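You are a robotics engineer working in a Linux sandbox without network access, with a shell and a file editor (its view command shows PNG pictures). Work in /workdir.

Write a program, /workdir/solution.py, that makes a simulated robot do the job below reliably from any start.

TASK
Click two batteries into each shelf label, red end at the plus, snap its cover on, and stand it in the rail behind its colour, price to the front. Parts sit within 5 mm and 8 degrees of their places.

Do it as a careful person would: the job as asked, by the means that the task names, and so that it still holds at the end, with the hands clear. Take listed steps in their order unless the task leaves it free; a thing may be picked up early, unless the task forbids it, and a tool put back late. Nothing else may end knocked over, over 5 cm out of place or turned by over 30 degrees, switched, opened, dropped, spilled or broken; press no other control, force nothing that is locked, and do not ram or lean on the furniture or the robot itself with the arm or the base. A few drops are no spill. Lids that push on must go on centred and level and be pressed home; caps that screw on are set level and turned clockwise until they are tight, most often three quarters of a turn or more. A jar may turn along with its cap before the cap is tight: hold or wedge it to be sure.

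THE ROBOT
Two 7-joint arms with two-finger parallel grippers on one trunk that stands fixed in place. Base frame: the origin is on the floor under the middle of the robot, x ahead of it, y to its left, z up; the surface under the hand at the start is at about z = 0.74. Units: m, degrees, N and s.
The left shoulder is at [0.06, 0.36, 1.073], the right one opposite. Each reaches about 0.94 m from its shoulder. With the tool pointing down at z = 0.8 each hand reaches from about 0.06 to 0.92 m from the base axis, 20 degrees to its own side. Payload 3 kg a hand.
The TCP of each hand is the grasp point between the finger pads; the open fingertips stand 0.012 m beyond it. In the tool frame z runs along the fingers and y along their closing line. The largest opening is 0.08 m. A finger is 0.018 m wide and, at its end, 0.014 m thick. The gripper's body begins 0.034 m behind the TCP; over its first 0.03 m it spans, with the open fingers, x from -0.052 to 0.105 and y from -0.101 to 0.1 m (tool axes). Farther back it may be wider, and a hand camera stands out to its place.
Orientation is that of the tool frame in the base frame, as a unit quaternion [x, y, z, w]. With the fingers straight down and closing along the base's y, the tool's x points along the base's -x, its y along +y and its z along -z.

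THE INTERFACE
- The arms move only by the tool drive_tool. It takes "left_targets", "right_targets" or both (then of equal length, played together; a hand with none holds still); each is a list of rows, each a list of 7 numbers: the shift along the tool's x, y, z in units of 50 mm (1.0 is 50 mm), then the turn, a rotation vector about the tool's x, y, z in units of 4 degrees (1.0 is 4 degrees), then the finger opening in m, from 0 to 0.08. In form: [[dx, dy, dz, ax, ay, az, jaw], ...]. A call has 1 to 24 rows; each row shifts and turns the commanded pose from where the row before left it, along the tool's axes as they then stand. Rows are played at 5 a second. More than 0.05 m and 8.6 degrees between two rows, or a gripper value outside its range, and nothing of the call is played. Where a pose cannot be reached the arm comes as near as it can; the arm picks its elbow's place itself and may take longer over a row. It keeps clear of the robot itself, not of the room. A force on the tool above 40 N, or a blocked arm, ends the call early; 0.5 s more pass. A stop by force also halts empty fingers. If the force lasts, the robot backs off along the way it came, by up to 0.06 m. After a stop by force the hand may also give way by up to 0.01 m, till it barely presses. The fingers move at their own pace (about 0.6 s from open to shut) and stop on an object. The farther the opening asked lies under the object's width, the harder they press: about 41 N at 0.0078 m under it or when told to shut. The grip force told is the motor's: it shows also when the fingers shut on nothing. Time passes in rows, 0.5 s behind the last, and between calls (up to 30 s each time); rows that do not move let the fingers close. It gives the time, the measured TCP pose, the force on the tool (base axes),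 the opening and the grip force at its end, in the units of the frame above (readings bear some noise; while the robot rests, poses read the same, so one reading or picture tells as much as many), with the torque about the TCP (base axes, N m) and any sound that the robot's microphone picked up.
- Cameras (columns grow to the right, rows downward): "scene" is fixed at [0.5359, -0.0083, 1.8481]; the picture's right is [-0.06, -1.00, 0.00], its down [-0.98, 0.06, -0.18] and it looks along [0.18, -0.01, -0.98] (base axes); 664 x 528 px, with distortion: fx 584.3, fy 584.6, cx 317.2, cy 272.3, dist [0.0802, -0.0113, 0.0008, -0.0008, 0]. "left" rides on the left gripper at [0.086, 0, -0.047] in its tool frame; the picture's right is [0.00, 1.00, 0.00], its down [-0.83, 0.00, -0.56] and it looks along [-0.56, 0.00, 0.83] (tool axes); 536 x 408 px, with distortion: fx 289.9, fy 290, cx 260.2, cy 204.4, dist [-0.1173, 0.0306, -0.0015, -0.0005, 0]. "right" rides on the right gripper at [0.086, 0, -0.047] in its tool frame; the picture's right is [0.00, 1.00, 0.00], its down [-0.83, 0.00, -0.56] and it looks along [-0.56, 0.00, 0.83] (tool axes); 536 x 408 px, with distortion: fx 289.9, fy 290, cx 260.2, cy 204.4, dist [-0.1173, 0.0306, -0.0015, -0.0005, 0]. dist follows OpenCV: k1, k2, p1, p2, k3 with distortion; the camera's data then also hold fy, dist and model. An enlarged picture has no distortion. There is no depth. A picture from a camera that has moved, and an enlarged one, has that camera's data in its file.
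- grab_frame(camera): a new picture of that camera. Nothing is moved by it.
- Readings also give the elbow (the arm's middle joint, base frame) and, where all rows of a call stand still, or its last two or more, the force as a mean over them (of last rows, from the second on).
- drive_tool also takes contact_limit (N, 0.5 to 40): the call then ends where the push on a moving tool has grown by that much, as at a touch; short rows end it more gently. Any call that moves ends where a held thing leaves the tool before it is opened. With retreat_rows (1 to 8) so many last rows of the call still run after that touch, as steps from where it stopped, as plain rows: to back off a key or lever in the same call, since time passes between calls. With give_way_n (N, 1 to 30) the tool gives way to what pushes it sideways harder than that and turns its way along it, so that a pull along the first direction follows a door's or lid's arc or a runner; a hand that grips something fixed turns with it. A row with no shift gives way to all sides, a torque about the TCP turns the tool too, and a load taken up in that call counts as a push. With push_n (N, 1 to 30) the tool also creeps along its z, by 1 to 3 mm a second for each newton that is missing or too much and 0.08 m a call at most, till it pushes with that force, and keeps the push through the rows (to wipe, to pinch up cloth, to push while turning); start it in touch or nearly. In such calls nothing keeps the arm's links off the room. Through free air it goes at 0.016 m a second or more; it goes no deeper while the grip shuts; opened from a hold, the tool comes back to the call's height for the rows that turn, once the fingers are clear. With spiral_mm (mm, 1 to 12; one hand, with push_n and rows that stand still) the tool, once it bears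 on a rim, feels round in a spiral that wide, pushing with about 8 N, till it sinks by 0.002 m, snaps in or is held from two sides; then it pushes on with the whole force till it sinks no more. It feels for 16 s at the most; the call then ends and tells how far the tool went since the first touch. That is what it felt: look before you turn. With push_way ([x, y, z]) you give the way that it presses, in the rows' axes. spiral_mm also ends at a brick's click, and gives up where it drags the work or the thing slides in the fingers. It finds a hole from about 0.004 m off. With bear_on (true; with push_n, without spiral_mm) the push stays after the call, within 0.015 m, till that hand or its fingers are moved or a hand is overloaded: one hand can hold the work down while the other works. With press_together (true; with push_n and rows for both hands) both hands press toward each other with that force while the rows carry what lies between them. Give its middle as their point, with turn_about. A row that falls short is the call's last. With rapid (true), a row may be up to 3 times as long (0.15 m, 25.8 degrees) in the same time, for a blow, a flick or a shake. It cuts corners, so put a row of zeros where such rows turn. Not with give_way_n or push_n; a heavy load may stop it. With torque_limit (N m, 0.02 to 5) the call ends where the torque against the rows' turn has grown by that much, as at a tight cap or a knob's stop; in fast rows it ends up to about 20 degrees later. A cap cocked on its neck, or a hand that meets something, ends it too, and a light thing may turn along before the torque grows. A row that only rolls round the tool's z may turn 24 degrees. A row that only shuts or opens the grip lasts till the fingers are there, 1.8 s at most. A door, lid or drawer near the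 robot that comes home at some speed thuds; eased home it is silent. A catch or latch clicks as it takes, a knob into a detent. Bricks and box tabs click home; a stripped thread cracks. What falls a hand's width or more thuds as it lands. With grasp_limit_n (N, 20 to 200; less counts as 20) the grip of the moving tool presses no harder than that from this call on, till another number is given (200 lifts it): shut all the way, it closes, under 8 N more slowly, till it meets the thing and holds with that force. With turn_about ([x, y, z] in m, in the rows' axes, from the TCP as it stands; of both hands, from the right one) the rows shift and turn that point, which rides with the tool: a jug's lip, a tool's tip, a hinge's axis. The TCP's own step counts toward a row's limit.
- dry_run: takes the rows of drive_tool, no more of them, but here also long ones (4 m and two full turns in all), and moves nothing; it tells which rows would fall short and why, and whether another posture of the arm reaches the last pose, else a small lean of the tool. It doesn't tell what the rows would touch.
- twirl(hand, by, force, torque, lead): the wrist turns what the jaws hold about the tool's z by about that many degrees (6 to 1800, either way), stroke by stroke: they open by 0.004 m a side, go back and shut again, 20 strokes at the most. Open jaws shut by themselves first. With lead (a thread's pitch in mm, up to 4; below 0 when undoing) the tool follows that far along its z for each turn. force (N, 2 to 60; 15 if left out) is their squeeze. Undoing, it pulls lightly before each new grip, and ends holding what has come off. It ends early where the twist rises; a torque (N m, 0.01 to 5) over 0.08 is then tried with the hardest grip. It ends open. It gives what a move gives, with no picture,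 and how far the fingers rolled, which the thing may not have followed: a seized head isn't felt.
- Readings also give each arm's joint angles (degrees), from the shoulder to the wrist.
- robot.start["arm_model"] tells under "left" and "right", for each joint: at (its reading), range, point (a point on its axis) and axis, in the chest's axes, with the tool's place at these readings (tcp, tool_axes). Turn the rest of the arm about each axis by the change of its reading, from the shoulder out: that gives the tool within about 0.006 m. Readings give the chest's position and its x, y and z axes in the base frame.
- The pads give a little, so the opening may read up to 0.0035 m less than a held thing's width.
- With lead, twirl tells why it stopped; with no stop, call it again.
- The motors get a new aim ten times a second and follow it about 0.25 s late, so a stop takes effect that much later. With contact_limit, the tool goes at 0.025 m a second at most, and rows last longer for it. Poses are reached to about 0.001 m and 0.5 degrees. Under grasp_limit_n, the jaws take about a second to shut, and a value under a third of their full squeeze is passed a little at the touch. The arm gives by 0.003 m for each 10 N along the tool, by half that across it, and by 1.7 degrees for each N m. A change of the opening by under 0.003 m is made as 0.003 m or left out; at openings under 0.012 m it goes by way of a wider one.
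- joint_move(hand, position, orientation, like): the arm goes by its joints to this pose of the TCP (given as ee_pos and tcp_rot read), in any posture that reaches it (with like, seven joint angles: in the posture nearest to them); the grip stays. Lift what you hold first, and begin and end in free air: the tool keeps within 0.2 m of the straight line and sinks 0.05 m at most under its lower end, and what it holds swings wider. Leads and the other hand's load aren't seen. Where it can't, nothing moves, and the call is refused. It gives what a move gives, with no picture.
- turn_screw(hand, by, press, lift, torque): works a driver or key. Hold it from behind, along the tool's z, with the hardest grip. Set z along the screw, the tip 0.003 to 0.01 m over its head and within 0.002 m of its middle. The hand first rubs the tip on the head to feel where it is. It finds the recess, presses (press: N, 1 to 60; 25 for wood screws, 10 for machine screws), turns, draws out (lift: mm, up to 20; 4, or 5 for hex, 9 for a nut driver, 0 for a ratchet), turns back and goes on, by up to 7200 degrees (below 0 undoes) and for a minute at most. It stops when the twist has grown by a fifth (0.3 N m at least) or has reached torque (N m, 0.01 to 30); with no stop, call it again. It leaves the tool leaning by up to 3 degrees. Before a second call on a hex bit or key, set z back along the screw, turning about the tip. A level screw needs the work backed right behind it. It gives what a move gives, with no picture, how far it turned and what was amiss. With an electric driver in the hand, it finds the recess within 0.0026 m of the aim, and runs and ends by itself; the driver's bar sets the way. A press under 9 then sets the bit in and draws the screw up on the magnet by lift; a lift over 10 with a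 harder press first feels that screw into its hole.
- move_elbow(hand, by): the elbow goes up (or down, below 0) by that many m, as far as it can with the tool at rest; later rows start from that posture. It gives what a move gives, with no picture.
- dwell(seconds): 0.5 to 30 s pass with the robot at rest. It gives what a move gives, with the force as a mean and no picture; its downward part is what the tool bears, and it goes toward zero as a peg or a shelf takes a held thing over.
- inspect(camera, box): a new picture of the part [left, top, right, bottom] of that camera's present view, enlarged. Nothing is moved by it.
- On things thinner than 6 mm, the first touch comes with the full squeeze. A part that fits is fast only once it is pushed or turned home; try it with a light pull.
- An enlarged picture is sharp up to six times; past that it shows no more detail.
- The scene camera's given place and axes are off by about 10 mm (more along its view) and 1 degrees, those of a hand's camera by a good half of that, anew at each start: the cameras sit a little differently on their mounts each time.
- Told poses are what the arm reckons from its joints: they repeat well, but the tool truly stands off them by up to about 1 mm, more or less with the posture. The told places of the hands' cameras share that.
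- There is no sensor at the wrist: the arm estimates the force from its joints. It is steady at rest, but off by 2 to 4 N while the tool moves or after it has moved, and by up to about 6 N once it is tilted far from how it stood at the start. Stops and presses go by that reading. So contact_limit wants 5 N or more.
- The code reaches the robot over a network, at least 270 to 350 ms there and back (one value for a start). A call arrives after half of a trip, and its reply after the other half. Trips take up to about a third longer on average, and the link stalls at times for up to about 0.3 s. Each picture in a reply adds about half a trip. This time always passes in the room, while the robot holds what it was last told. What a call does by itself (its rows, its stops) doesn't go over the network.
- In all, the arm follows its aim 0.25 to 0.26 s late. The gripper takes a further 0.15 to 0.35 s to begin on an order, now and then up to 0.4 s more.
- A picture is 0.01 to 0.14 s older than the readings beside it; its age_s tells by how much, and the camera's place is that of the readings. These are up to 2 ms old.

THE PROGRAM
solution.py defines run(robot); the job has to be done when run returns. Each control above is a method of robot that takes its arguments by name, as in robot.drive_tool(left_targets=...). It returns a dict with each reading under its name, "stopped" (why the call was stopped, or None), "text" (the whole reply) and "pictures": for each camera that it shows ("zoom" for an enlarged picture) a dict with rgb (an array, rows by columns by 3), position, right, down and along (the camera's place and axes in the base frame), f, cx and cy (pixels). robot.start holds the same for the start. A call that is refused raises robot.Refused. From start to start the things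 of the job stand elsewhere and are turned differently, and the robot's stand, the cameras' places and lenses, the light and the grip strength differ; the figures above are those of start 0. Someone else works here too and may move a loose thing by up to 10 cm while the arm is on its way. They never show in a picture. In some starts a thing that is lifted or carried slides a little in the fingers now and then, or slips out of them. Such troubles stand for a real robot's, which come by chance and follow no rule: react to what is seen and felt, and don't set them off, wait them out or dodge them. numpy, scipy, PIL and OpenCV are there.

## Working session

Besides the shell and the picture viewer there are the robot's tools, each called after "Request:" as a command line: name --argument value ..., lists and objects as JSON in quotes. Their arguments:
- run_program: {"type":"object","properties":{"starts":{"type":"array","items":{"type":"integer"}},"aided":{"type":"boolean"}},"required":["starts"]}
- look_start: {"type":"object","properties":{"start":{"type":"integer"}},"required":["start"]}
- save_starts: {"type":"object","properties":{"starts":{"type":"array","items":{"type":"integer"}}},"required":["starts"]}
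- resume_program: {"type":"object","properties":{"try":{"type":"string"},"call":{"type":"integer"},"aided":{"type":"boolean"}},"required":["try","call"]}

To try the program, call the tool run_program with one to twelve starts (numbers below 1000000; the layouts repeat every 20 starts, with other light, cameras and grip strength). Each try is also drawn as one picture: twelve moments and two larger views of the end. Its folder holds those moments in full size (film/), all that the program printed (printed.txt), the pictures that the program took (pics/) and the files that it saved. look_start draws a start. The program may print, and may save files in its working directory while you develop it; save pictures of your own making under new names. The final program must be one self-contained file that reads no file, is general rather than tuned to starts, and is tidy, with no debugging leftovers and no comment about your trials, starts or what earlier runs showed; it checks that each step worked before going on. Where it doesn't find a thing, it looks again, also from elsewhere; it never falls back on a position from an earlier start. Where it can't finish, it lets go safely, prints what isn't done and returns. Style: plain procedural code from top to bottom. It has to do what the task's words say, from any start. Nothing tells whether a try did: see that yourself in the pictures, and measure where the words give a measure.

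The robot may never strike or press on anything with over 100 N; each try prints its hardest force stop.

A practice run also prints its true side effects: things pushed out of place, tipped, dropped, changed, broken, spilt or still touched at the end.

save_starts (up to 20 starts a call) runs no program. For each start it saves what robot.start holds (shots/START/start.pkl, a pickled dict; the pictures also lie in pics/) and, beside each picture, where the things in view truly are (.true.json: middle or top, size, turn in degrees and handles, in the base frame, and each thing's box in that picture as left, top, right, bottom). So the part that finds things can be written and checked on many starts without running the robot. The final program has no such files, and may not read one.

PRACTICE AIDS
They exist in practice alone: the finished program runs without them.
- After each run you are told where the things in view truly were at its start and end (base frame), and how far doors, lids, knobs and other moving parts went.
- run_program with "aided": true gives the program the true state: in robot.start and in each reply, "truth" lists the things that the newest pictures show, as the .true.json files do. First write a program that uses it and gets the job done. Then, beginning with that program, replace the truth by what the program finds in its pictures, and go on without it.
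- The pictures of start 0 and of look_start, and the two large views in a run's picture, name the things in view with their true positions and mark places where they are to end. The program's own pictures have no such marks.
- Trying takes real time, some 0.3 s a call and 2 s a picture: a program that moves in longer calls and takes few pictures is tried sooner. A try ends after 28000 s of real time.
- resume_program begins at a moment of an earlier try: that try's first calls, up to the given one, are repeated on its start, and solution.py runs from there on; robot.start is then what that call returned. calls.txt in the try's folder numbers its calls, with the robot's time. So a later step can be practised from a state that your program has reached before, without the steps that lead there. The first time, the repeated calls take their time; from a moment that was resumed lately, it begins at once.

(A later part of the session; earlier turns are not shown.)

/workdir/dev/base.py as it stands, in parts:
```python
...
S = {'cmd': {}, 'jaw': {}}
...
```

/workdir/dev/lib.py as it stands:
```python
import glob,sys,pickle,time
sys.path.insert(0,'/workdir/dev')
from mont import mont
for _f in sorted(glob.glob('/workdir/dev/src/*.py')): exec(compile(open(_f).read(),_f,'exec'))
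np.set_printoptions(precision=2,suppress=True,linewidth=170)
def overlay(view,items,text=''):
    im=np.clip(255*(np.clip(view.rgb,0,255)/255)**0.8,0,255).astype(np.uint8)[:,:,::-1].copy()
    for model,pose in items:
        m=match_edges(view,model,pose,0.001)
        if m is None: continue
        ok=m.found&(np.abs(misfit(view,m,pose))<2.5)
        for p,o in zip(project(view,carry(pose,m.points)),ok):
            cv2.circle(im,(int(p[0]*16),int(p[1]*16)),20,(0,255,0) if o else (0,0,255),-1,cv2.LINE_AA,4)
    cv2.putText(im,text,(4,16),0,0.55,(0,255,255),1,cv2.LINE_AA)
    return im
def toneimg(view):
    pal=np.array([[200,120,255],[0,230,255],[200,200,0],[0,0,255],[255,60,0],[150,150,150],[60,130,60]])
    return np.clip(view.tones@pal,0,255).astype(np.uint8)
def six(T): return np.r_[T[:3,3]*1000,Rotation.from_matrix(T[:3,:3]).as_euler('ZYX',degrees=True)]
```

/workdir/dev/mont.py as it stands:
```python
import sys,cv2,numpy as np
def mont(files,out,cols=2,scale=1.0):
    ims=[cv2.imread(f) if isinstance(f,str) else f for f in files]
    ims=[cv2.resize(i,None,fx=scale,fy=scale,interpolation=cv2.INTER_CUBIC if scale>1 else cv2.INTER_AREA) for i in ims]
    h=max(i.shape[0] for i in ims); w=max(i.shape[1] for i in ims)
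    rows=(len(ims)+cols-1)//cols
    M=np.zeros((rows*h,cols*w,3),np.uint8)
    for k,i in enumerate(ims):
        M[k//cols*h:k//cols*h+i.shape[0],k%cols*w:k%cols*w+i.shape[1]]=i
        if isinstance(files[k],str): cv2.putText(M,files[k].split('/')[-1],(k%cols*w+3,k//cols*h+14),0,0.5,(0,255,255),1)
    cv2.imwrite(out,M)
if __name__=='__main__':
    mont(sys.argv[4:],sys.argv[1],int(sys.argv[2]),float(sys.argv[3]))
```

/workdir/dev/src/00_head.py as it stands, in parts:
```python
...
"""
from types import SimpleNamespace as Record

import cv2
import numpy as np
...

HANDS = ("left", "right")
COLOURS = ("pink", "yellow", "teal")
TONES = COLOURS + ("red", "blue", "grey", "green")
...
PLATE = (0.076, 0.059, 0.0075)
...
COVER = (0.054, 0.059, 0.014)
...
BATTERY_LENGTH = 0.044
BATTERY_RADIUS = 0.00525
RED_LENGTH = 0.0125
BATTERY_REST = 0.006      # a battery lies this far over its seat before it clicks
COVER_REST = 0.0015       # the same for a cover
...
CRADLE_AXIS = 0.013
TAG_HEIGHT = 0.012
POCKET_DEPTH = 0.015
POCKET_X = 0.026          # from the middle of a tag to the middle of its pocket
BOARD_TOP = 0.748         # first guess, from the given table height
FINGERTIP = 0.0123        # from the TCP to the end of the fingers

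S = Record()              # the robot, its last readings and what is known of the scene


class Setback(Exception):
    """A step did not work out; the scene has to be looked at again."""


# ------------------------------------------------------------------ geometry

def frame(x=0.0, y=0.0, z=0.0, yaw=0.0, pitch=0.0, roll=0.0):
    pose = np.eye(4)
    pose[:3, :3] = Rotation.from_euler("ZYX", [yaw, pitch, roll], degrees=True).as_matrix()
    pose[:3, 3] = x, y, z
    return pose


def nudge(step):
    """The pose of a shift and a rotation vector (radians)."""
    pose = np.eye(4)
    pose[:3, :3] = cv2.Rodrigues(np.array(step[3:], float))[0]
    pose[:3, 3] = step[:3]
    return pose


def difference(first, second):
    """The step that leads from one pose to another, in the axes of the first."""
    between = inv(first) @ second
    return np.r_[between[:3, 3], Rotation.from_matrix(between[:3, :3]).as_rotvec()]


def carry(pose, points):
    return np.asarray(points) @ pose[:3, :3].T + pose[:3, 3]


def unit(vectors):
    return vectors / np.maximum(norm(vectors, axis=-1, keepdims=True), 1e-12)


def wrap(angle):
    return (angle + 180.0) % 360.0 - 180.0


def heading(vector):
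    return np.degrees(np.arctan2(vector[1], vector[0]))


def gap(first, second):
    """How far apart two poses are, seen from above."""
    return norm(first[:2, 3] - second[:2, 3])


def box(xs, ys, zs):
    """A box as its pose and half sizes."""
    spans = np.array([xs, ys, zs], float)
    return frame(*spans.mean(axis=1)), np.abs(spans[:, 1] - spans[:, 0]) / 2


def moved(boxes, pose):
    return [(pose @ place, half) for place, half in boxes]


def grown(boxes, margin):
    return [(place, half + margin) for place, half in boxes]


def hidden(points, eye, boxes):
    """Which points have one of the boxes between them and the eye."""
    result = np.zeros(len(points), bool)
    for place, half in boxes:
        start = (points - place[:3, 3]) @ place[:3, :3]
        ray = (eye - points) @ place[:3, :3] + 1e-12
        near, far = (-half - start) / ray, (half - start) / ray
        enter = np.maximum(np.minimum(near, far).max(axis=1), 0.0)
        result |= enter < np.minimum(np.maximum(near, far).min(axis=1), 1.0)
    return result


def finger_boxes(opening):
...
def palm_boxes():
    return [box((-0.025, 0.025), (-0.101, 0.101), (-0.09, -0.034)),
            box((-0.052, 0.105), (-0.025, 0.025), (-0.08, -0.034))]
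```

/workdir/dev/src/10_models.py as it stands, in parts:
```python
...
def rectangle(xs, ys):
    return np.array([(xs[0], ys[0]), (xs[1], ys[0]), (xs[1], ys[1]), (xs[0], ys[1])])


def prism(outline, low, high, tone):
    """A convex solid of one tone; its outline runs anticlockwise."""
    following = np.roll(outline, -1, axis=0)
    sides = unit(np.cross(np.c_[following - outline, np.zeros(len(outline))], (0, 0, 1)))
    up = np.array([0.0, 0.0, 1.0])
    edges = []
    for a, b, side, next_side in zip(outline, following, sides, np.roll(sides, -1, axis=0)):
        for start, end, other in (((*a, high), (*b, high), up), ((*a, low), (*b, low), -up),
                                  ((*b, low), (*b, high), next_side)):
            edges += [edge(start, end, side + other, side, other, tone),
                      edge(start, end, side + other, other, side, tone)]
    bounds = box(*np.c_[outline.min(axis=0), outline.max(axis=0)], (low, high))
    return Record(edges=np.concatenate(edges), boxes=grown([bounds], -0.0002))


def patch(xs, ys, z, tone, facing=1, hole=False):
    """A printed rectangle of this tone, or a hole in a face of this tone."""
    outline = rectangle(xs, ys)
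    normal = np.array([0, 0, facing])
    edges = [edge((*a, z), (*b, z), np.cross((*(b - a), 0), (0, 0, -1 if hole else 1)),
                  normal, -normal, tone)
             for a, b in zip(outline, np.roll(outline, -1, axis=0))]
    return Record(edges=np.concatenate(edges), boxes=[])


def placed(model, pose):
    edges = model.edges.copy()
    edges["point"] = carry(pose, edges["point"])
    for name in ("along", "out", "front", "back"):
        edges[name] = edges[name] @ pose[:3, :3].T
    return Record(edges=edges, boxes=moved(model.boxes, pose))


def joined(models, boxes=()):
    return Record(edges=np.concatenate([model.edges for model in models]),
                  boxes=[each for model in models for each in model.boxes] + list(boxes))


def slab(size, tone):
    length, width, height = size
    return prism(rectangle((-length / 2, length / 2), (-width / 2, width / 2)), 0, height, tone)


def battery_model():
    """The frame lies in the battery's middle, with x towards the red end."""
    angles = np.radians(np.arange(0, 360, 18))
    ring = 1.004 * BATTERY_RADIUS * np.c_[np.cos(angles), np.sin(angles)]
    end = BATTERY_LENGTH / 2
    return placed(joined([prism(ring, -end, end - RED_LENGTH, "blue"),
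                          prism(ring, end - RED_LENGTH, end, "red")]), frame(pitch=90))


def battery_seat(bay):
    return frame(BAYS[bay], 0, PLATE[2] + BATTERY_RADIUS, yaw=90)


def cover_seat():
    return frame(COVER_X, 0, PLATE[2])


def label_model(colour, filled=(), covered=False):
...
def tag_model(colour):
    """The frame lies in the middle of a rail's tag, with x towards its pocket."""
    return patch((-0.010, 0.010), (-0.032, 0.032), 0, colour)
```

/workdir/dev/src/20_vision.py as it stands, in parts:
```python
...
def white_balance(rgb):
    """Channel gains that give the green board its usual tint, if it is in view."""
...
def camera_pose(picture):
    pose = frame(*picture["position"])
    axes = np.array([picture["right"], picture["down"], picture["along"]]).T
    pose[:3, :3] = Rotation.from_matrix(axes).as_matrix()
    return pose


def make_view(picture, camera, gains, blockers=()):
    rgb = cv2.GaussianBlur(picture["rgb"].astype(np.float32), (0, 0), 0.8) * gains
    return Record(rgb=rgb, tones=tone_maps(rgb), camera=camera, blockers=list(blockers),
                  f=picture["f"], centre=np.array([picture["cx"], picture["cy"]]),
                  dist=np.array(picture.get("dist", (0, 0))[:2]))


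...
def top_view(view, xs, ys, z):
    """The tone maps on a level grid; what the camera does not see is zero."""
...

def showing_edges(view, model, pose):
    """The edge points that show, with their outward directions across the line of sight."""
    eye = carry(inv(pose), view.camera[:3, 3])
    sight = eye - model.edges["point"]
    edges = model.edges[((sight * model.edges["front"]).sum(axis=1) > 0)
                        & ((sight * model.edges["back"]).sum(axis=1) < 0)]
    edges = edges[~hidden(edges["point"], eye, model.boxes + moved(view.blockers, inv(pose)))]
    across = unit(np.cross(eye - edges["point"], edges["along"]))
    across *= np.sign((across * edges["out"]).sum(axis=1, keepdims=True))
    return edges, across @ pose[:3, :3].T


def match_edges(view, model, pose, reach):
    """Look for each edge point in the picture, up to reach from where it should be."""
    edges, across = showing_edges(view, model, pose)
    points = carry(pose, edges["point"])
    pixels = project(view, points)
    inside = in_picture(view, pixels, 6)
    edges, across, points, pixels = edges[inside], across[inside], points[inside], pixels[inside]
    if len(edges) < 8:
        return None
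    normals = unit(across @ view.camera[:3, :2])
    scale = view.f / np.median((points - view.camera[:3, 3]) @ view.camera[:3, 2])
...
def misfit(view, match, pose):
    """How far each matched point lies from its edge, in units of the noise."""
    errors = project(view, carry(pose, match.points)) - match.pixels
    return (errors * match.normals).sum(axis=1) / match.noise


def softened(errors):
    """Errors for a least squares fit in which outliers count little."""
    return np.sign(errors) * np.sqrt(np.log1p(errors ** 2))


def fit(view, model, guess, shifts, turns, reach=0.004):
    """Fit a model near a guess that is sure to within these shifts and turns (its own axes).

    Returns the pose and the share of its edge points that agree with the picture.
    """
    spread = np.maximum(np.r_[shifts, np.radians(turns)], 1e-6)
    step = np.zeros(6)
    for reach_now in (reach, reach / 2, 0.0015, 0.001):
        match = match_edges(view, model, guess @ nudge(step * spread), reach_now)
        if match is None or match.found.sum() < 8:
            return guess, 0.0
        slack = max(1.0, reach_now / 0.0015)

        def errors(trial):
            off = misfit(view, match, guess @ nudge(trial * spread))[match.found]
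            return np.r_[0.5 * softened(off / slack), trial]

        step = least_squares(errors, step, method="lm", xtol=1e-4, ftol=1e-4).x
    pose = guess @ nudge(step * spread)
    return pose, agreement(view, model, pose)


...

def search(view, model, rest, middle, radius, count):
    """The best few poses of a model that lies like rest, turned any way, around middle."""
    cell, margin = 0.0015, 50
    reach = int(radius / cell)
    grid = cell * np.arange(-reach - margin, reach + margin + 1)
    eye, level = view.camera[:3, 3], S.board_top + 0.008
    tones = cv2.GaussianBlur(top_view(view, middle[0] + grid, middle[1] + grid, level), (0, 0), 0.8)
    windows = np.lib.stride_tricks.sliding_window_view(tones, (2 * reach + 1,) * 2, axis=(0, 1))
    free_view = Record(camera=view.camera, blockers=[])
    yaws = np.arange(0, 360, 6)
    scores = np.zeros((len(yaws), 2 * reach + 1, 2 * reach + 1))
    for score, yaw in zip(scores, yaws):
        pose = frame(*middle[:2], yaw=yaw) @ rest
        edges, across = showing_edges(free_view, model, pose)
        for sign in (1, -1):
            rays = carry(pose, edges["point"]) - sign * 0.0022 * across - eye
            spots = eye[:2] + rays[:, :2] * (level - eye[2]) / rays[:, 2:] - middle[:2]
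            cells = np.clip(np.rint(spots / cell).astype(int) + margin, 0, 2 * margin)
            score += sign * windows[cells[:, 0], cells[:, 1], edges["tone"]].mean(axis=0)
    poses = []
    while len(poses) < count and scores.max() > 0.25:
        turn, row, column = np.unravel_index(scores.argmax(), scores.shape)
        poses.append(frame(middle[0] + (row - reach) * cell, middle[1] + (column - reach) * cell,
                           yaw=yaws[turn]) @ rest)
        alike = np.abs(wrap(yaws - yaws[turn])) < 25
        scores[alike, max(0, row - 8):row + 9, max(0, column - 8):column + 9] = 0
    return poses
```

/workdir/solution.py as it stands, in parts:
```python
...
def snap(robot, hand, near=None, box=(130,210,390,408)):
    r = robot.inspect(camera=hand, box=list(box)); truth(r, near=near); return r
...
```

View /workdir/m1.png

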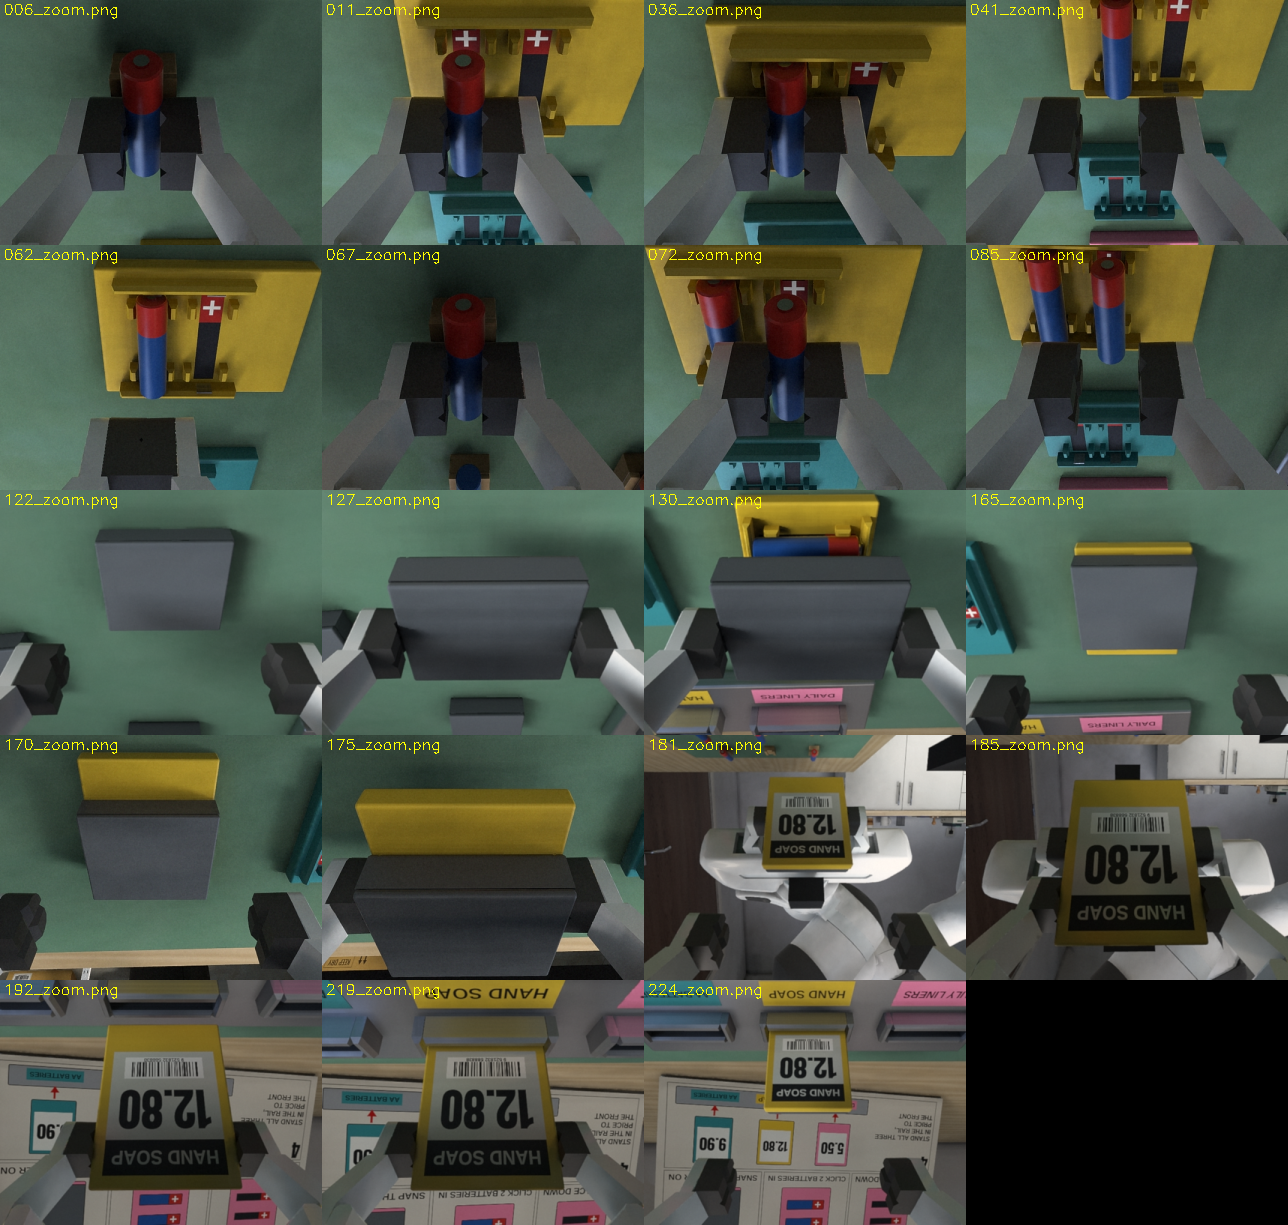

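```bash
cd /workdir; python3 - <<'E'
import json,pickle,numpy as np
out=[]
for s in range(20):
    th={}
    for c in ['scene','left','right']:
        for t in json.load(open(f'shots/{s}/pics/000_{c}.true.json'))['things']:
            th[(t['name'],tuple(t['centre']))]=t
    b=[t for t in th.values() if 'board' in t['name']][0]
    L=[t for t in th.values() if t['name']=='shelf label']
    C=[t for t in th.values() if t['name']=='battery cover']
    print(s,b['centre'][:2],'L',[(round((t['centre'][0]-b['centre'][0])*1000),round((t['centre'][1]-b['centre'][1])*1000),int(t['yaw']-90)) for t in sorted(L,key=lambda t:-t['centre'][1])],'Cmax %.2f'%max(np.hypot(t['centre'][0]-.06,t['centre'][1]+.36) for t in C))
st=pickle.load(open('shots/13/start.pkl','rb'))
print(st['arm_model']['right']['range'],st['arm_model']['left']['range'])
print(st['pictures']['right'].keys())
E
grep -n "grab_frame" runs/004_start13/solution.py; head -c 600 runs/008_start13/calls.txt
```

```text
0 [0.733, -0.1] L [(-33, 126, -9), (-47, 0, 0), (-34, -101, 64)] Cmax 0.77
1 [0.633, -0.15] L [(-47, 110, 0), (-47, 0, 0), (-47, -110, 0)] Cmax 0.66
2 [0.733, -0.05] L [(-47, 110, 0), (-47, 0, 0), (-55, -114, 67)] Cmax 0.76
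3 [0.633, -0.1] L [(-47, 110, 0), (-37, 17, -66), (-47, -110, 0)] Cmax 0.66
4 [0.583, -0.15] L [(-45, 134, -230), (-46, 22, -181), (-47, -110, 0)] Cmax 0.61
5 [0.633, -0.15] L [(-37, 96, -92), (-47, 0, 0), (-47, -110, 0)] Cmax 0.68
6 [0.633, -0.15] L [(-39, 141, -25), (-47, 0, 0), (-60, -84, -23)] Cmax 0.67
7 [0.583, -0.15] L [(-47, 110, 0), (-44, 24, -6), (-47, -110, 0)] Cmax 0.63
8 [0.533, -0.1] L [(-28, 146, -110), (-47, 0, 0), (-46, -82, -177)] Cmax 0.55
9 [0.683, -0.2] L [(-40, 130, -147), (-24, -7, -253), (-47, -110, 0)] Cmax 0.71
10 [0.633, -0.1] L [(-58, 85, -169), (-47, 0, 0), (-47, -110, 0)] Cmax 0.66
11 [0.633, -0.25] L [(-44, 88, 77), (-32, 0, -4), (-47, -110, 0)] Cmax 0.68
12 [0.733, -0.15] L [(-57, 139, 29), (-45, 5, -27), (-47, -110, 0)] Cmax 0.76
13 [0.583, -0.1] L [(-47, 110, 0), (-47, 0, 0), (-47, -110, 0)] Cmax 0.61
14 [0.583, -0.05] L [(-50, 146, -259), (-59, 20, -100), (-49, -123, -193)] Cmax 0.62
15 [0.733, -0.1] L [(-52, 96, -182), (-28, -3, 50), (-47, -110, 0)] Cmax 0.76
16 [0.633, -0.15] L [(-53, 137, -96), (-47, 0, 0), (-52, -119, -184)] Cmax 0.66
17 [0.583, -0.25] L [(-38, 140, -44), (-34, 9, -88), (-47, -110, 0)] Cmax 0.63
18 [0.633, -0.2] L [(-47, 110, 0), (-47, 0, 0), (-57, -87, -29)] Cmax 0.67
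19 [0.733, -0.15] L [(-33, 84, -268), (-47, 0, 0), (-47, -110, 0)] Cmax 0.76
[[-164.0, 164.0], [-99.0, 99.0], [-164.0, 164.0], [6.0, 174.0], [-164.0, 164.0], [-33.0, 179.0], [-209.0, 119.0]] [[-164.0, 164.0], [-99.0, 99.0], [-164.0, 164.0], [6.0, 174.0], [-164.0, 164.0], [-33.0, 179.0], [-209.0, 119.0]]
dict_keys(['position', 'right', 'down', 'along', 'f', 'cx', 'cy', 'fy', 'dist', 'model', 'age_s', 'rgb'])
1 1.9 s drive_tool
2 5.1 s drive_tool
3 6.9 s drive_tool
4 8.9 s drive_tool
5 9.2 s inspect
6 10.8 s drive_tool
7 13.2 s drive_tool
8 14.8 s drive_tool
9 15.2 s inspect
10 16.3 s drive_tool
11 17.4 s drive_tool
12 18.4 s drive_tool
13 19.4 s drive_tool
14 20.4 s drive_tool
15 21.4 s drive_tool
16 22.4 s drive_tool
17 23.4 s drive_tool
18 24.4 s drive_tool
19 25.4 s drive_tool
20 26.4 s drive_tool
21 27.5 s drive_tool
22 28.5 s drive_tool
23 29.5 s drive_tool
24 30.5 s drive_tool
25 31.5 s drive_tool
26 32.5 s drive_tool
27 33.5 s drive_tool
28 34.5 s drive_tool
29 35.5 s drive_tool
30 35.9 s i
```

```bash
cd /workdir/dev; cat > t2.py <<'E'
from lib import *
S.board_top=0.748
V=pickle.load(open('/workdir/runs/004_start13/views.pkl','rb'))
def tool(v):
    T=frame(*v['pos']); T[:3,:3]=Rotation.from_quat(v['rot']).as_matrix(); return T
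mount=np.load('mount13.npy')
g=white_balance(V[0]['pic']['rgb'])
ims=[]
def vw(i,m=mount): return make_view(V[i]['pic'],tool(V[i])@m,g,grown(moved(finger_boxes(0.08),tool(V[i])),0.0015))
M=slab(COVER,'grey')
for i in (15,16):
    v=vw(i); c=search(v,M,frame(z=0.748),np.array([0.673,-0.36]),0.03,4)
    r=[fit(v,M,p,(.01,.01,.0005),(.3,.3,8)) for p in c]
    p,q=max(r,key=lambda a:a[1]); print(i,six(p),[round(a[1],2) for a in r]); ims.append(overlay(v,[(M,p)]))
for i in range(17,23):
    v=vw(i); it=[]
    for col,y in zip(COLOURS,(-0.005,-0.1,-0.195)):
        M=tag_model(col); p,q=fit(v,M,frame(0.652,y,0.760),(.01,.01,.0005),(.3,.3,8)); print(i,col,six(p),round(q,2)); it.append((M,p))
    if i in (17,19,21): ims.append(overlay(v,it))
ml=inv(tool(V[23]))@camera_pose(V[23]['pic']); g=white_balance(V[23]['pic']['rgb'])
M=battery_model()
for i in range(23,28):
    v=vw(i,ml); c=search(v,M,frame(z=0.761),np.array([0.583,0.16]),0.02,3)
    r=[fit(v,M,p,(.01,.01,.006),(0,1,8)) for p in c]
    if not r: print(i,'none'); continue
    p,q=max(r,key=lambda a:a[1]); print(i,six(p),[round(a[1],2) for a in r]); ims.append(overlay(v,[(M,p)]))
mont(ims[:8],'../m1.png',4,0.9)
E
python3 t2.py
```

```text
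Traceback (most recent call last):
  File "/workdir/dev/t2.py", line 14, in <module>
    p,q=max(r,key=lambda a:a[1]); print(i,six(p),[round(a[1],2) for a in r]); ims.append(overlay(v,[(M,p)]))
        ~~~^^^^^^^^^^^^^^^^^^^^^
ValueError: max() iterable argument is empty
```

View /workdir/m1.png

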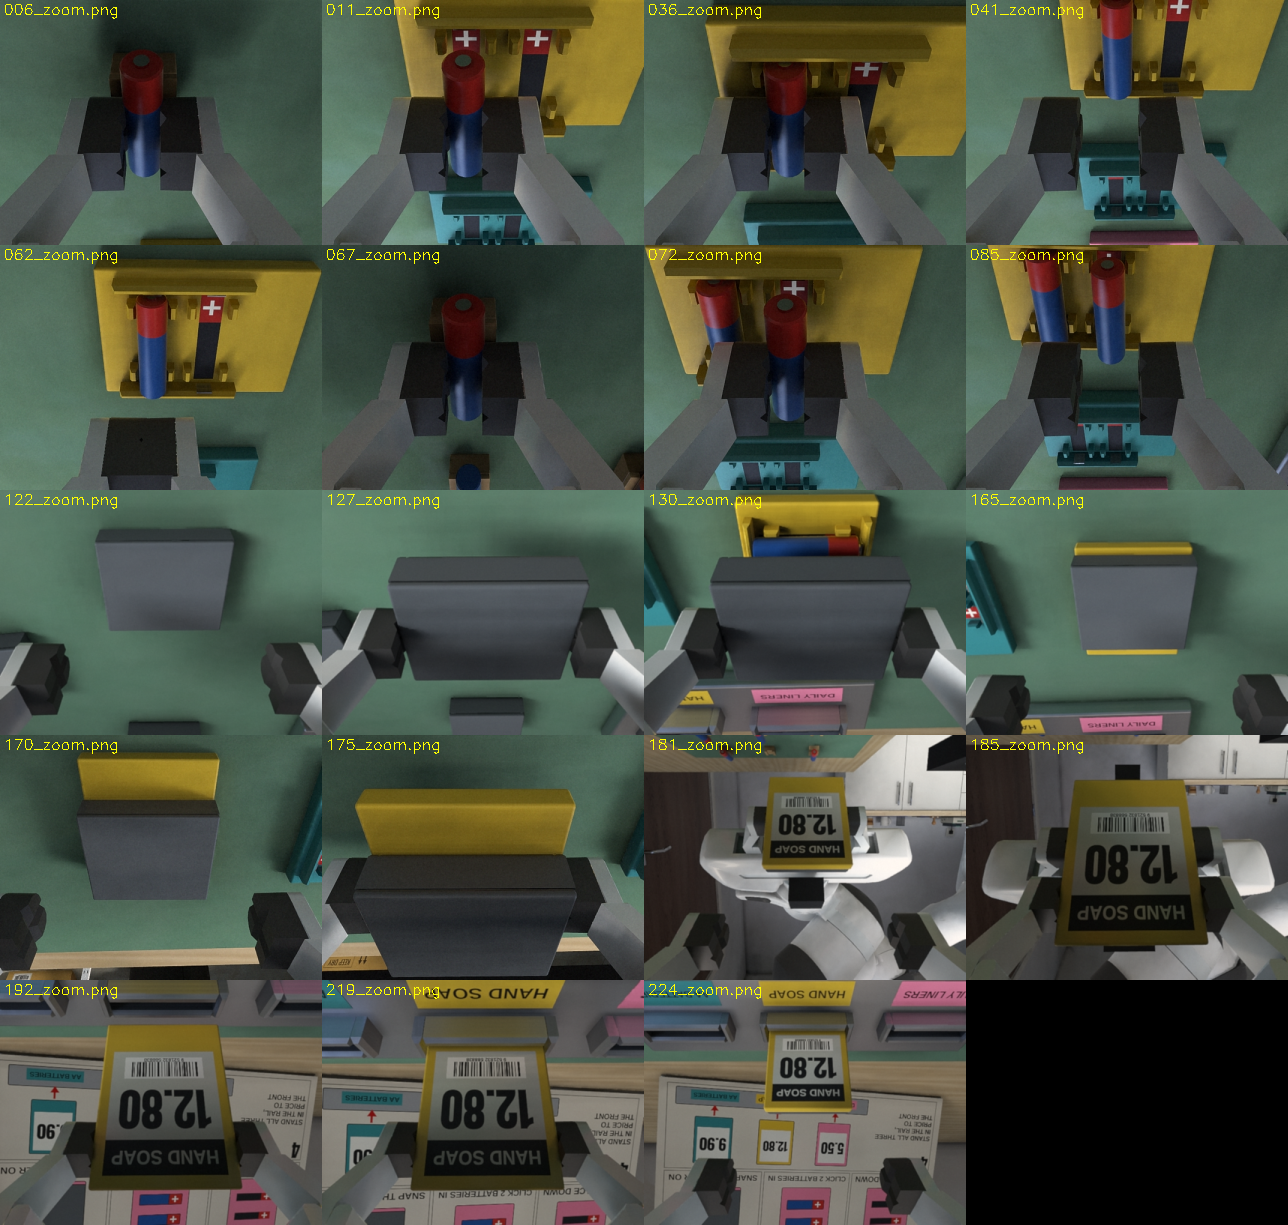

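```bash
cd /workdir/dev; python3 - <<'E'
import pickle
V=pickle.load(open('/workdir/runs/004_start13/views.pkl','rb'))
for i in range(11,28): print(i,V[i]['pos'],V[i]['rot'])
E
sed -i 's/np.array(\[0.673,-0.36\])/np.array([0.493,-0.36])/' t2.py; python3 t2.py
```

```text
11 [0.5339, -0.0999, 0.8754] [0.605, 0.776, -0.179, 0.0]
12 [0.5334, -0.1019, 0.8754] [0.606, 0.775, -0.179, 0.0]
13 [0.5334, -0.1018, 0.8754] [0.606, 0.775, -0.179, 0.0]
14 [0.5334, -0.1019, 0.8754] [0.606, 0.775, -0.179, 0.0]
15 [0.5002, -0.3663, 0.8508] [0.925, -0.381, -0.001, -0.001]
16 [0.5376, -0.3595, 0.8399] [-0.002, 0.956, 0.0, -0.295]
17 [0.6701, -0.101, 0.8632] [0.002, 1.0, 0.0, 0.001]
18 [0.7092, -0.0997, 0.8561] [-0.002, 0.977, -0.001, -0.216]
19 [0.6129, -0.0997, 0.8605] [0.004, 0.976, -0.001, 0.216]
20 [0.6733, -0.1074, 0.8618] [-0.501, 0.866, 0.002, -0.001]
21 [0.6778, -0.1094, 0.8619] [0.708, -0.706, 0.002, -0.002]
22 [0.6776, -0.165, 0.8604] [0.691, -0.69, -0.151, -0.152]
23 [0.5051, 0.1601, 0.8356] [0.0, 1.0, 0.0, 0.0]
24 [0.5476, 0.1603, 0.8218] [0.001, 0.956, 0.002, -0.292]
25 [0.504, 0.1575, 0.8351] [0.706, 0.708, -0.001, -0.002]
26 [0.5024, 0.2189, 0.8312] [0.678, 0.677, -0.202, 0.203]
27 [0.5048, 0.1589, 0.8356] [0.382, 0.924, 0.001, 0.0]
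15 [ 492.81 -359.59  747.78    0.43    0.09   -0.04] [np.float64(1.0), np.float64(1.0), np.float64(0.3), np.float64(0.3)]
16 [ 493.07 -359.81  747.72 -179.71    0.02    0.  ] [np.float64(1.0), np.float64(1.0), np.float64(0.48), np.float64(0.48)]
17 pink [652.  -5. 760.   0.   0.   0.] 0.0
17 yellow [651.83 -99.61 760.61   0.33  -0.1    0.01] 1.0
17 teal [ 652.87 -194.91  760.      0.29    0.      0.  ] 1.0
18 pink [651.99  -4.2  760.     0.59  -0.    -0.  ] 1.0
18 yellow [652.09 -99.63 760.31   0.29   0.     0.02] 1.0
18 teal [ 652.58 -194.75  760.      0.2     0.      0.  ] 1.0
19 pink [652.  -5. 760.   0.   0.   0.] 0.0
19 yellow [651.71 -99.85 760.72   0.47  -0.19  -0.  ] 1.0
19 teal [ 653.58 -195.44  760.01    0.41    0.      0.  ] 1.0
20 pink [651.04  -3.99 760.26   0.11  -0.03  -0.02] 1.0
20 yellow [651.65 -99.49 760.42   0.46  -0.02   0.1 ] 0.98
20 teal [ 652. -195.  760.    0.    0.    0.] 0.0
21 pink [650.88  -4.28 760.18   0.38   0.03  -0.02] 1.0
21 yellow [ 651.74 -100.1   760.54    0.49    0.05    0.15] 1.0
21 teal [ 652. -195.  760.    0.    0.    0.] 0.0
22 pink [650.34  -3.9  760.67   0.62   0.08   0.22] 1.0
22 yellow [651.4  -99.91 760.51   0.63   0.05   0.25] 1.0
22 teal [ 652. -195.  760.    0.    0.    0.] 0.0
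23 none
24 none
25 none
26 none
27 none
```

```bash
cd /workdir/dev; sed -i 's/np.array(\[0.583,0.16\])/np.array([0.503,0.16])/' t2.py; python3 t2.py | tail -5
```

```text
23 [498.82 153.77 760.39  90.24  -0.15  -0.  ] [np.float64(1.0), np.float64(0.34), np.float64(0.37)]
24 [498.66 153.76 762.94  90.26  -0.15  -0.  ] [np.float64(1.0), np.float64(0.96), np.float64(0.28)]
25 [497.3  162.89 758.74  89.84  -0.1    0.  ] [np.float64(0.96), np.float64(0.59), 0.0]
26 [497.14 161.96 757.73  89.62  -0.36   0.  ] [np.float64(0.91), np.float64(0.53), np.float64(0.39)]
27 [496.13 158.51 760.04  89.97  -0.21   0.  ] [np.float64(0.85), np.float64(0.2), np.float64(0.5)]
```

View /workdir/m1.png

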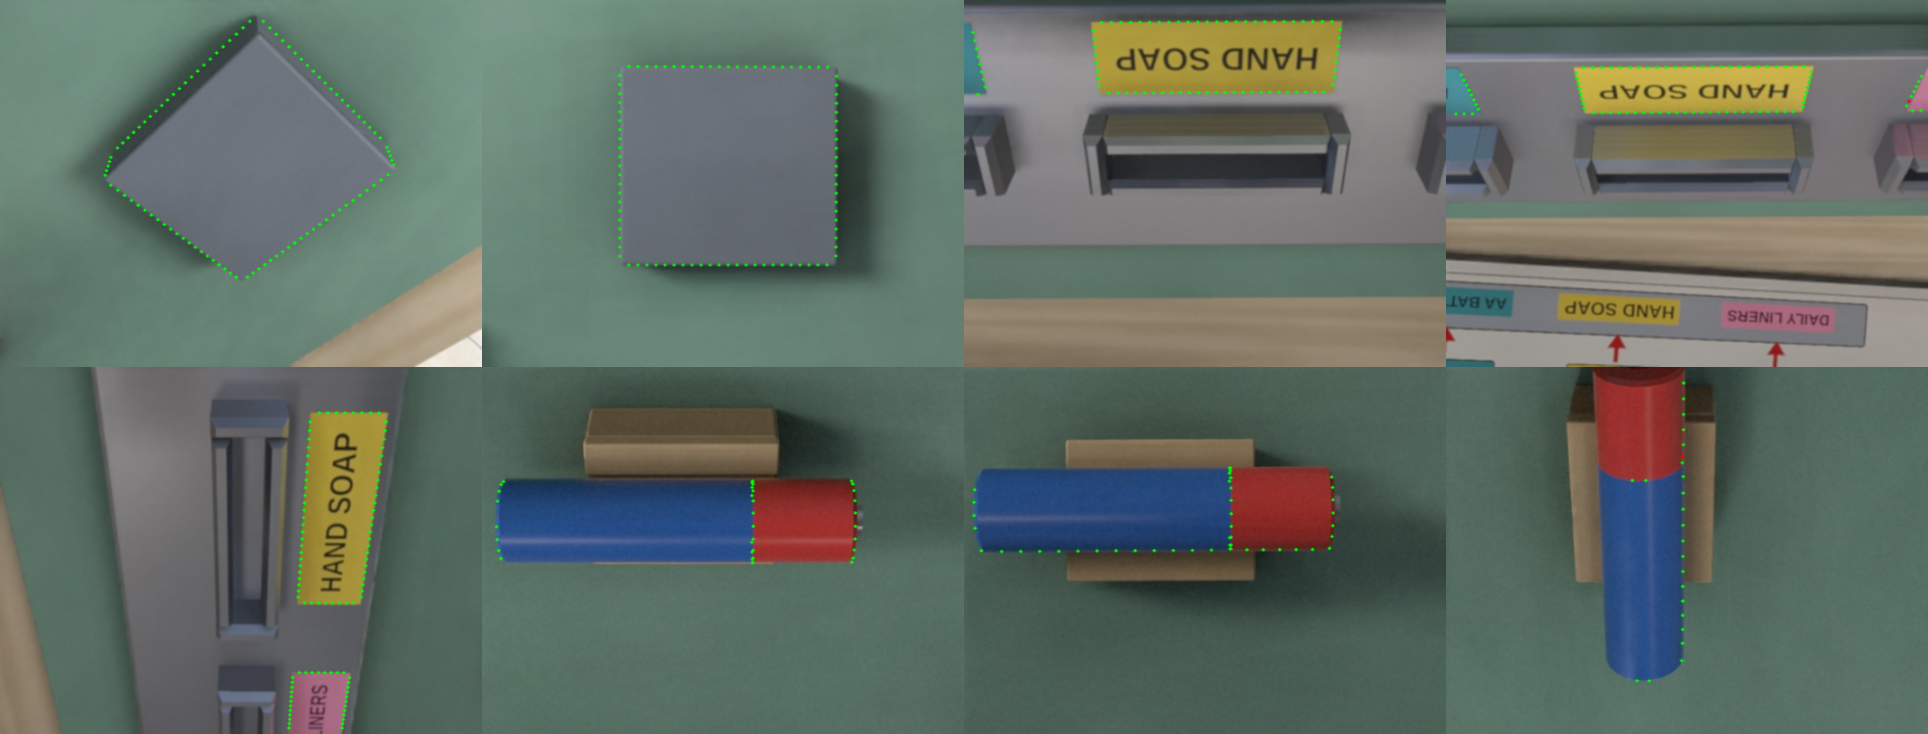

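```bash
cd /workdir/dev/src; python3 - <<'E'
import re
h=open('00_head.py').read()
h=h.replace('''from types import SimpleNamespace as Record

import cv2''','''import cv2''')
h=h.replace('''HANDS = ("left", "right")
COLOURS''','''COLOURS''')
h=h.replace('''FINGERTIP = 0.0123        # from the TCP to the end of the fingers

S = Record()              # the robot, its last readings and what is known of the scene


class Setback(Exception):
    """A step did not work out; the scene has to be looked at again."""
''','''FINGERTIP = 0.0123        # from the TCP to the end of the fingers
GAPE = 0.008              # the fingers open this much wider than what they take
FOUND = 0.7               # the share of a model's edges that has to show in a picture


class Record:
    """A bundle of named values."""

    def __init__(self, **fields):
        self.__dict__.update(fields)


class Setback(Exception):
    """A step did not work out; the scene has to be looked at again."""


S = Record()              # the robot, its hands and what is known of the scene
''')
h=h.replace('''def nudge(step):''','''def pointing(x=0.0, y=0.0, z=0.0, spin=0.0, lean=0.0):
    """A tool pose with the fingers down; a lean lowers the camera, which is at -x for no spin."""
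    return frame(x, y, z, yaw=spin, pitch=180 - lean)


def nudge(step):''')
h=h.replace('''def carry(pose, points):''','''def alike(first, second, shift, turn):
    step = difference(first, second)
    return norm(step[:3]) < shift and np.degrees(norm(step[3:])) < turn


def carry(pose, points):''')
h=h.replace('''def hidden(points, eye, boxes):''','''def clearance(boxes, others):
    """The narrowest gap between two sets of boxes; below 0 they overlap."""
    places = np.array([place for place, _ in others])
    halves = np.array([half for _, half in others])
    narrowest = np.inf
    for place, half in boxes:
        offsets = places[:, :3, 3] - place[:3, 3]
        turns = np.abs(place[:3, :3].T @ places[:, :3, :3])
        mine = np.abs(offsets @ place[:3, :3]) - half - np.einsum("nij,nj->ni", turns, halves)
        theirs = np.abs(np.einsum("ni,nij->nj", offsets, places[:, :3, :3])) - halves - half @ turns
        narrowest = min(narrowest, np.c_[mine, theirs].max(axis=1).min())
    return narrowest


def hidden(points, eye, boxes):''')
open('00_head.py','w').write(h)

m=open('10_models.py').read()
m=m.replace('''def prism(outline, low, high, tone):
    """A convex solid of one tone; its outline runs anticlockwise."""''','''def prism(outline, low, high, tone):
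    """The edges of a convex solid of one tone; its outline runs anticlockwise."""''')
m=m.replace('''    bounds = box(*np.c_[outline.min(axis=0), outline.max(axis=0)], (low, high))
    return Record(edges=np.concatenate(edges), boxes=grown([bounds], -0.0002))
''','''    return Record(edges=np.concatenate(edges), boxes=[])
''')
m=m.replace('''    length, width, height = size
    return prism(rectangle((-length / 2, length / 2), (-width / 2, width / 2)), 0, height, tone)
''','''    xs, ys, zs = (-size[0] / 2, size[0] / 2), (-size[1] / 2, size[1] / 2), (0, size[2])
    return joined([prism(rectangle(xs, ys), *zs, tone)], grown([box(xs, ys, zs)], -0.0002))
''')
m=m.replace('''    return placed(joined([prism(ring, -end, end - RED_LENGTH, "blue"),
                          prism(ring, end - RED_LENGTH, end, "red")]), frame(pitch=90))
''','''    core = [box((-0.0036, 0.0036), (-0.0036, 0.0036), (0.0002 - end, end - 0.0002))]
    return placed(joined([prism(ring, -end, end - RED_LENGTH, "blue"),
                          prism(ring, end - RED_LENGTH, end, "red")],
                         core + moved(core, frame(yaw=45))), frame(pitch=90))
''')
m=m.replace('''    return patch((-0.010, 0.010), (-0.032, 0.032), 0, colour)
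''','''    xs, ys = (-0.010, 0.010), (-0.032, 0.032)
    return joined([patch(xs, ys, 0, colour), patch(xs, ys, 0, "grey", hole=True)])
''')
open('10_models.py','w').write(m)

v=open('20_vision.py').read()
a=v.index('def fit(view'); b=v.index('def search(')
v=v[:a]+'''def fit(views, model, guess, shifts, turns, reach=0.004):
    """Fit a model near a guess that is sure to within these shifts and turns (its own axes).

    Returns the pose and the share of its edge points that agree with the pictures.
    """
    spread = np.maximum(np.r_[shifts, np.radians(turns)], 1e-6)
    step = np.zeros(6)
    for reach_now in (reach, reach / 2, 0.0015, 0.001):
        matches = [match_edges(view, model, guess @ nudge(step * spread), reach_now) for view in views]
        if any(match is None or match.found.sum() < 8 for match in matches):
            return guess, 0.0
        slack = max(1.0, reach_now / 0.0015)

        def errors(trial):
            pose = guess @ nudge(trial * spread)
            off = [misfit(view, match, pose)[match.found] for view, match in zip(views, matches)]
            return np.r_[0.5 * softened(np.concatenate(off) / slack), trial]

        step = least_squares(errors, step, method="lm", xtol=1e-4, ftol=1e-4).x
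    pose = guess @ nudge(step * spread)
    return pose, min(agreement(view, model, pose) for view in views)


def agreement(view, model, pose):
    """The share of edge points that are where they should be; up to half may be out of sight."""
    match = match_edges(view, model, pose, 0.001)
    if match is None:
        return 0.0
    good = match.found & (np.abs(misfit(view, match, pose)) < 2.5)
    return good.sum() / max(len(good), len(showing_edges(view.camera, [], model, pose)[0]) / 2)


'''+v[b:]
v=v.replace('''def showing_edges(view, model, pose):''','''def showing_edges(camera, blockers, model, pose):''')
v=v.replace('''    eye = carry(inv(pose), view.camera[:3, 3])
    sight''','''    eye = carry(inv(pose), camera[:3, 3])
    sight''').replace('moved(view.blockers, inv(pose))','moved(blockers, inv(pose))')
v=v.replace('edges, across = showing_edges(view, model, pose)','edges, across = showing_edges(view.camera, view.blockers, model, pose)')
v=v.replace('''    free_view = Record(camera=view.camera, blockers=[])
''','').replace('showing_edges(free_view, model, pose)','showing_edges(view.camera, [], model, pose)')
v=v.replace('''        alike = np.abs(wrap(yaws - yaws[turn])) < 25
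        scores[alike,''','''        similar = np.abs(wrap(yaws - yaws[turn])) < 25
        scores[similar,''')
v=v.replace('''        pose = frame(*middle[:2], yaw=yaw) @ rest
''','''        pose = frame(*middle[:2], S.board_top, yaw) @ rest
''').replace('''                           yaw=yaws[turn]) @ rest)''','''                           S.board_top, yaws[turn]) @ rest)''')
v=v.replace("that lies like rest, turned any way, around middle.","that lies on the board like rest, turned any way.")
open('20_vision.py','w').write(v)
E
cat > 30_motion.py <<'E'

# -------------------------------------------------------------------- motion

def note(reply):
    """Keep the readings of a reply, and tell whether its call was stopped."""
    for hand in S.hands:
        hand.pose = frame(*reply[hand.name + "_ee_pos"])
        hand.pose[:3, :3] = Rotation.from_quat(reply[hand.name + "_tcp_rot"]).as_matrix()
        hand.width = reply[hand.name + "_gripper_width"]
        hand.push = reply[hand.name + "_wrist_force"][2]
        hand.joints = np.array(reply[hand.name + "_joint angles"])
    S.snapped |= "snap" in reply.get("text", "")
    return bool(reply.get("stopped"))


def bearing(hand, pose):
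    """A tool's lean (a level rotation vector), its spin, and the wrist's twist from its middle."""
    axis = np.cross((0, 0, -1), pose[:3, 2])
    lean = unit(axis) * np.arctan2(norm(axis), -pose[2, 2])
    middle = heading(pose[:3, 3] - hand.shoulder) - 45 * hand.side
    twist = wrap(heading(-cv2.Rodrigues(-lean)[0] @ pose[:3, 0]) - middle)
    return lean, middle + twist, twist


def ease(hand, pose):
    """How easily the arm takes a pose: 1 and more is comfortable, below 0 is out of reach."""
    stretch = norm(carry(pose, (0, 0, -0.21)) - hand.shoulder)
    return min((0.805 - stretch) / 0.04, (150 - abs(bearing(hand, pose)[2])) / 25)


def rows_between(hand, start, goal, stride):
    """Rows along a straight line, turning the way that stays inside the wrist's range."""
    first, last = (np.r_[pose[:3, 3], lean, spin] for pose in (start, goal)
                   for lean, spin, _ in [bearing(hand, pose)])
    span = last - first
    count = int(max(norm(span[:3]) / stride, (np.degrees(norm(span[3:6])) + abs(span[6])) / 8)) + 1
    poses = [nudge(each[:6]) @ pointing(spin=each[6]) for each in np.linspace(first, last, count + 1)]
    steps = [difference(*pair) for pair in zip(poses, poses[1:])]
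    return [np.r_[step[:3] / 0.05, np.degrees(step[3:]) / 4, hand.opening].tolist() for step in steps]


def drive(hand, goals, stride=0.04, **options):
    """Go through these poses, and tell whether the arm was stopped on the way.

    The rows start from the measured pose, so each call takes out the error of the last.
    """
    rows = []
    for start, goal in zip([hand.pose] + goals, goals):
        rows += rows_between(hand, start, goal, stride)
    hand.parked = False
    for first in range(0, len(rows), 24):
        if note(S.robot.drive_tool(**{hand.name + "_targets": rows[first:first + 24]}, **options)):
            return True
    return False


def move(hand, *goals, stride=0.04):
    if drive(hand, list(goals), stride):
        raise Setback(f"the {hand.name} arm was stopped on its way")
    if not alike(hand.pose, goals[-1], 0.015, 6):
        raise Setback(f"the {hand.name} arm did not get where it should")


def raised(pose, height):
    """A pose lifted to at least this height over the board."""
    return frame(z=max(0.0, S.board_top + height - pose[2, 3])) @ pose


def travel(hand, goal):
    """Go to a pose over the lying things, and over upright labels near the way."""
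    way = np.linspace(hand.pose[:2, 3], goal[:2, 3], 20)
    high = any(norm(way - label.pose[:2, 3], axis=1).min() < 0.11
               for label in S.labels if upright(label) and label is not hand.load)
    height = 0.135 if high else 0.067
    move(hand, raised(hand.pose, height), raised(goal, height), goal,
         stride=0.025 if hand.load else 0.045)


def settle(hand, goal):
    for _ in range(3):
        if alike(hand.pose, goal, 0.0006, 0.4):
            return
        move(hand, goal, stride=0.02)


def feel_to(hand, goal, way=(0, 0, -1), distance=0.025):
    """Close in on a pose along this way, gently; tells how far short a touch has ended it."""
    way = np.array(way, float)
    settle(hand, frame(*-distance * way) @ goal)
    for rest, stride in ((0.008, 0.004), (0.002, 0.002), (0.0, 0.002)):
        if rest < distance and drive(hand, [frame(*-rest * way) @ goal], stride, contact_limit=8):
            break
    return (goal[:3, 3] - hand.pose[:3, 3]) @ way


def grip(hand, opening):
    hand.opening = min(opening, 0.08)
    note(S.robot.drive_tool(**{hand.name + "_targets": [[0, 0, 0, 0, 0, 0, hand.opening]] * 2}))


def park(hand):
    """Take a hand out of the way, and its arm back to an ordinary posture."""
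    if hand.parked:
        return
    goal = pointing(0.42, 0.43 * hand.side, S.board_top + 0.24)
    move(hand, raised(hand.pose, 0.135), goal)
    if np.abs(hand.joints - hand.first_joints)[[2, 4]].max() > 20:
        note(S.robot.joint_move(hand=hand.name, position=goal[:3, 3].tolist(),
                                orientation=Rotation.from_matrix(goal[:3, :3]).as_quat().tolist(),
                                like=hand.first_joints.tolist()))
    hand.parked = True


def make_room_for(hand):
    park(S.left if hand is S.right else S.right)

E
cat > 40_scene.py <<'E'

# --------------------------------------------------------------------- scene
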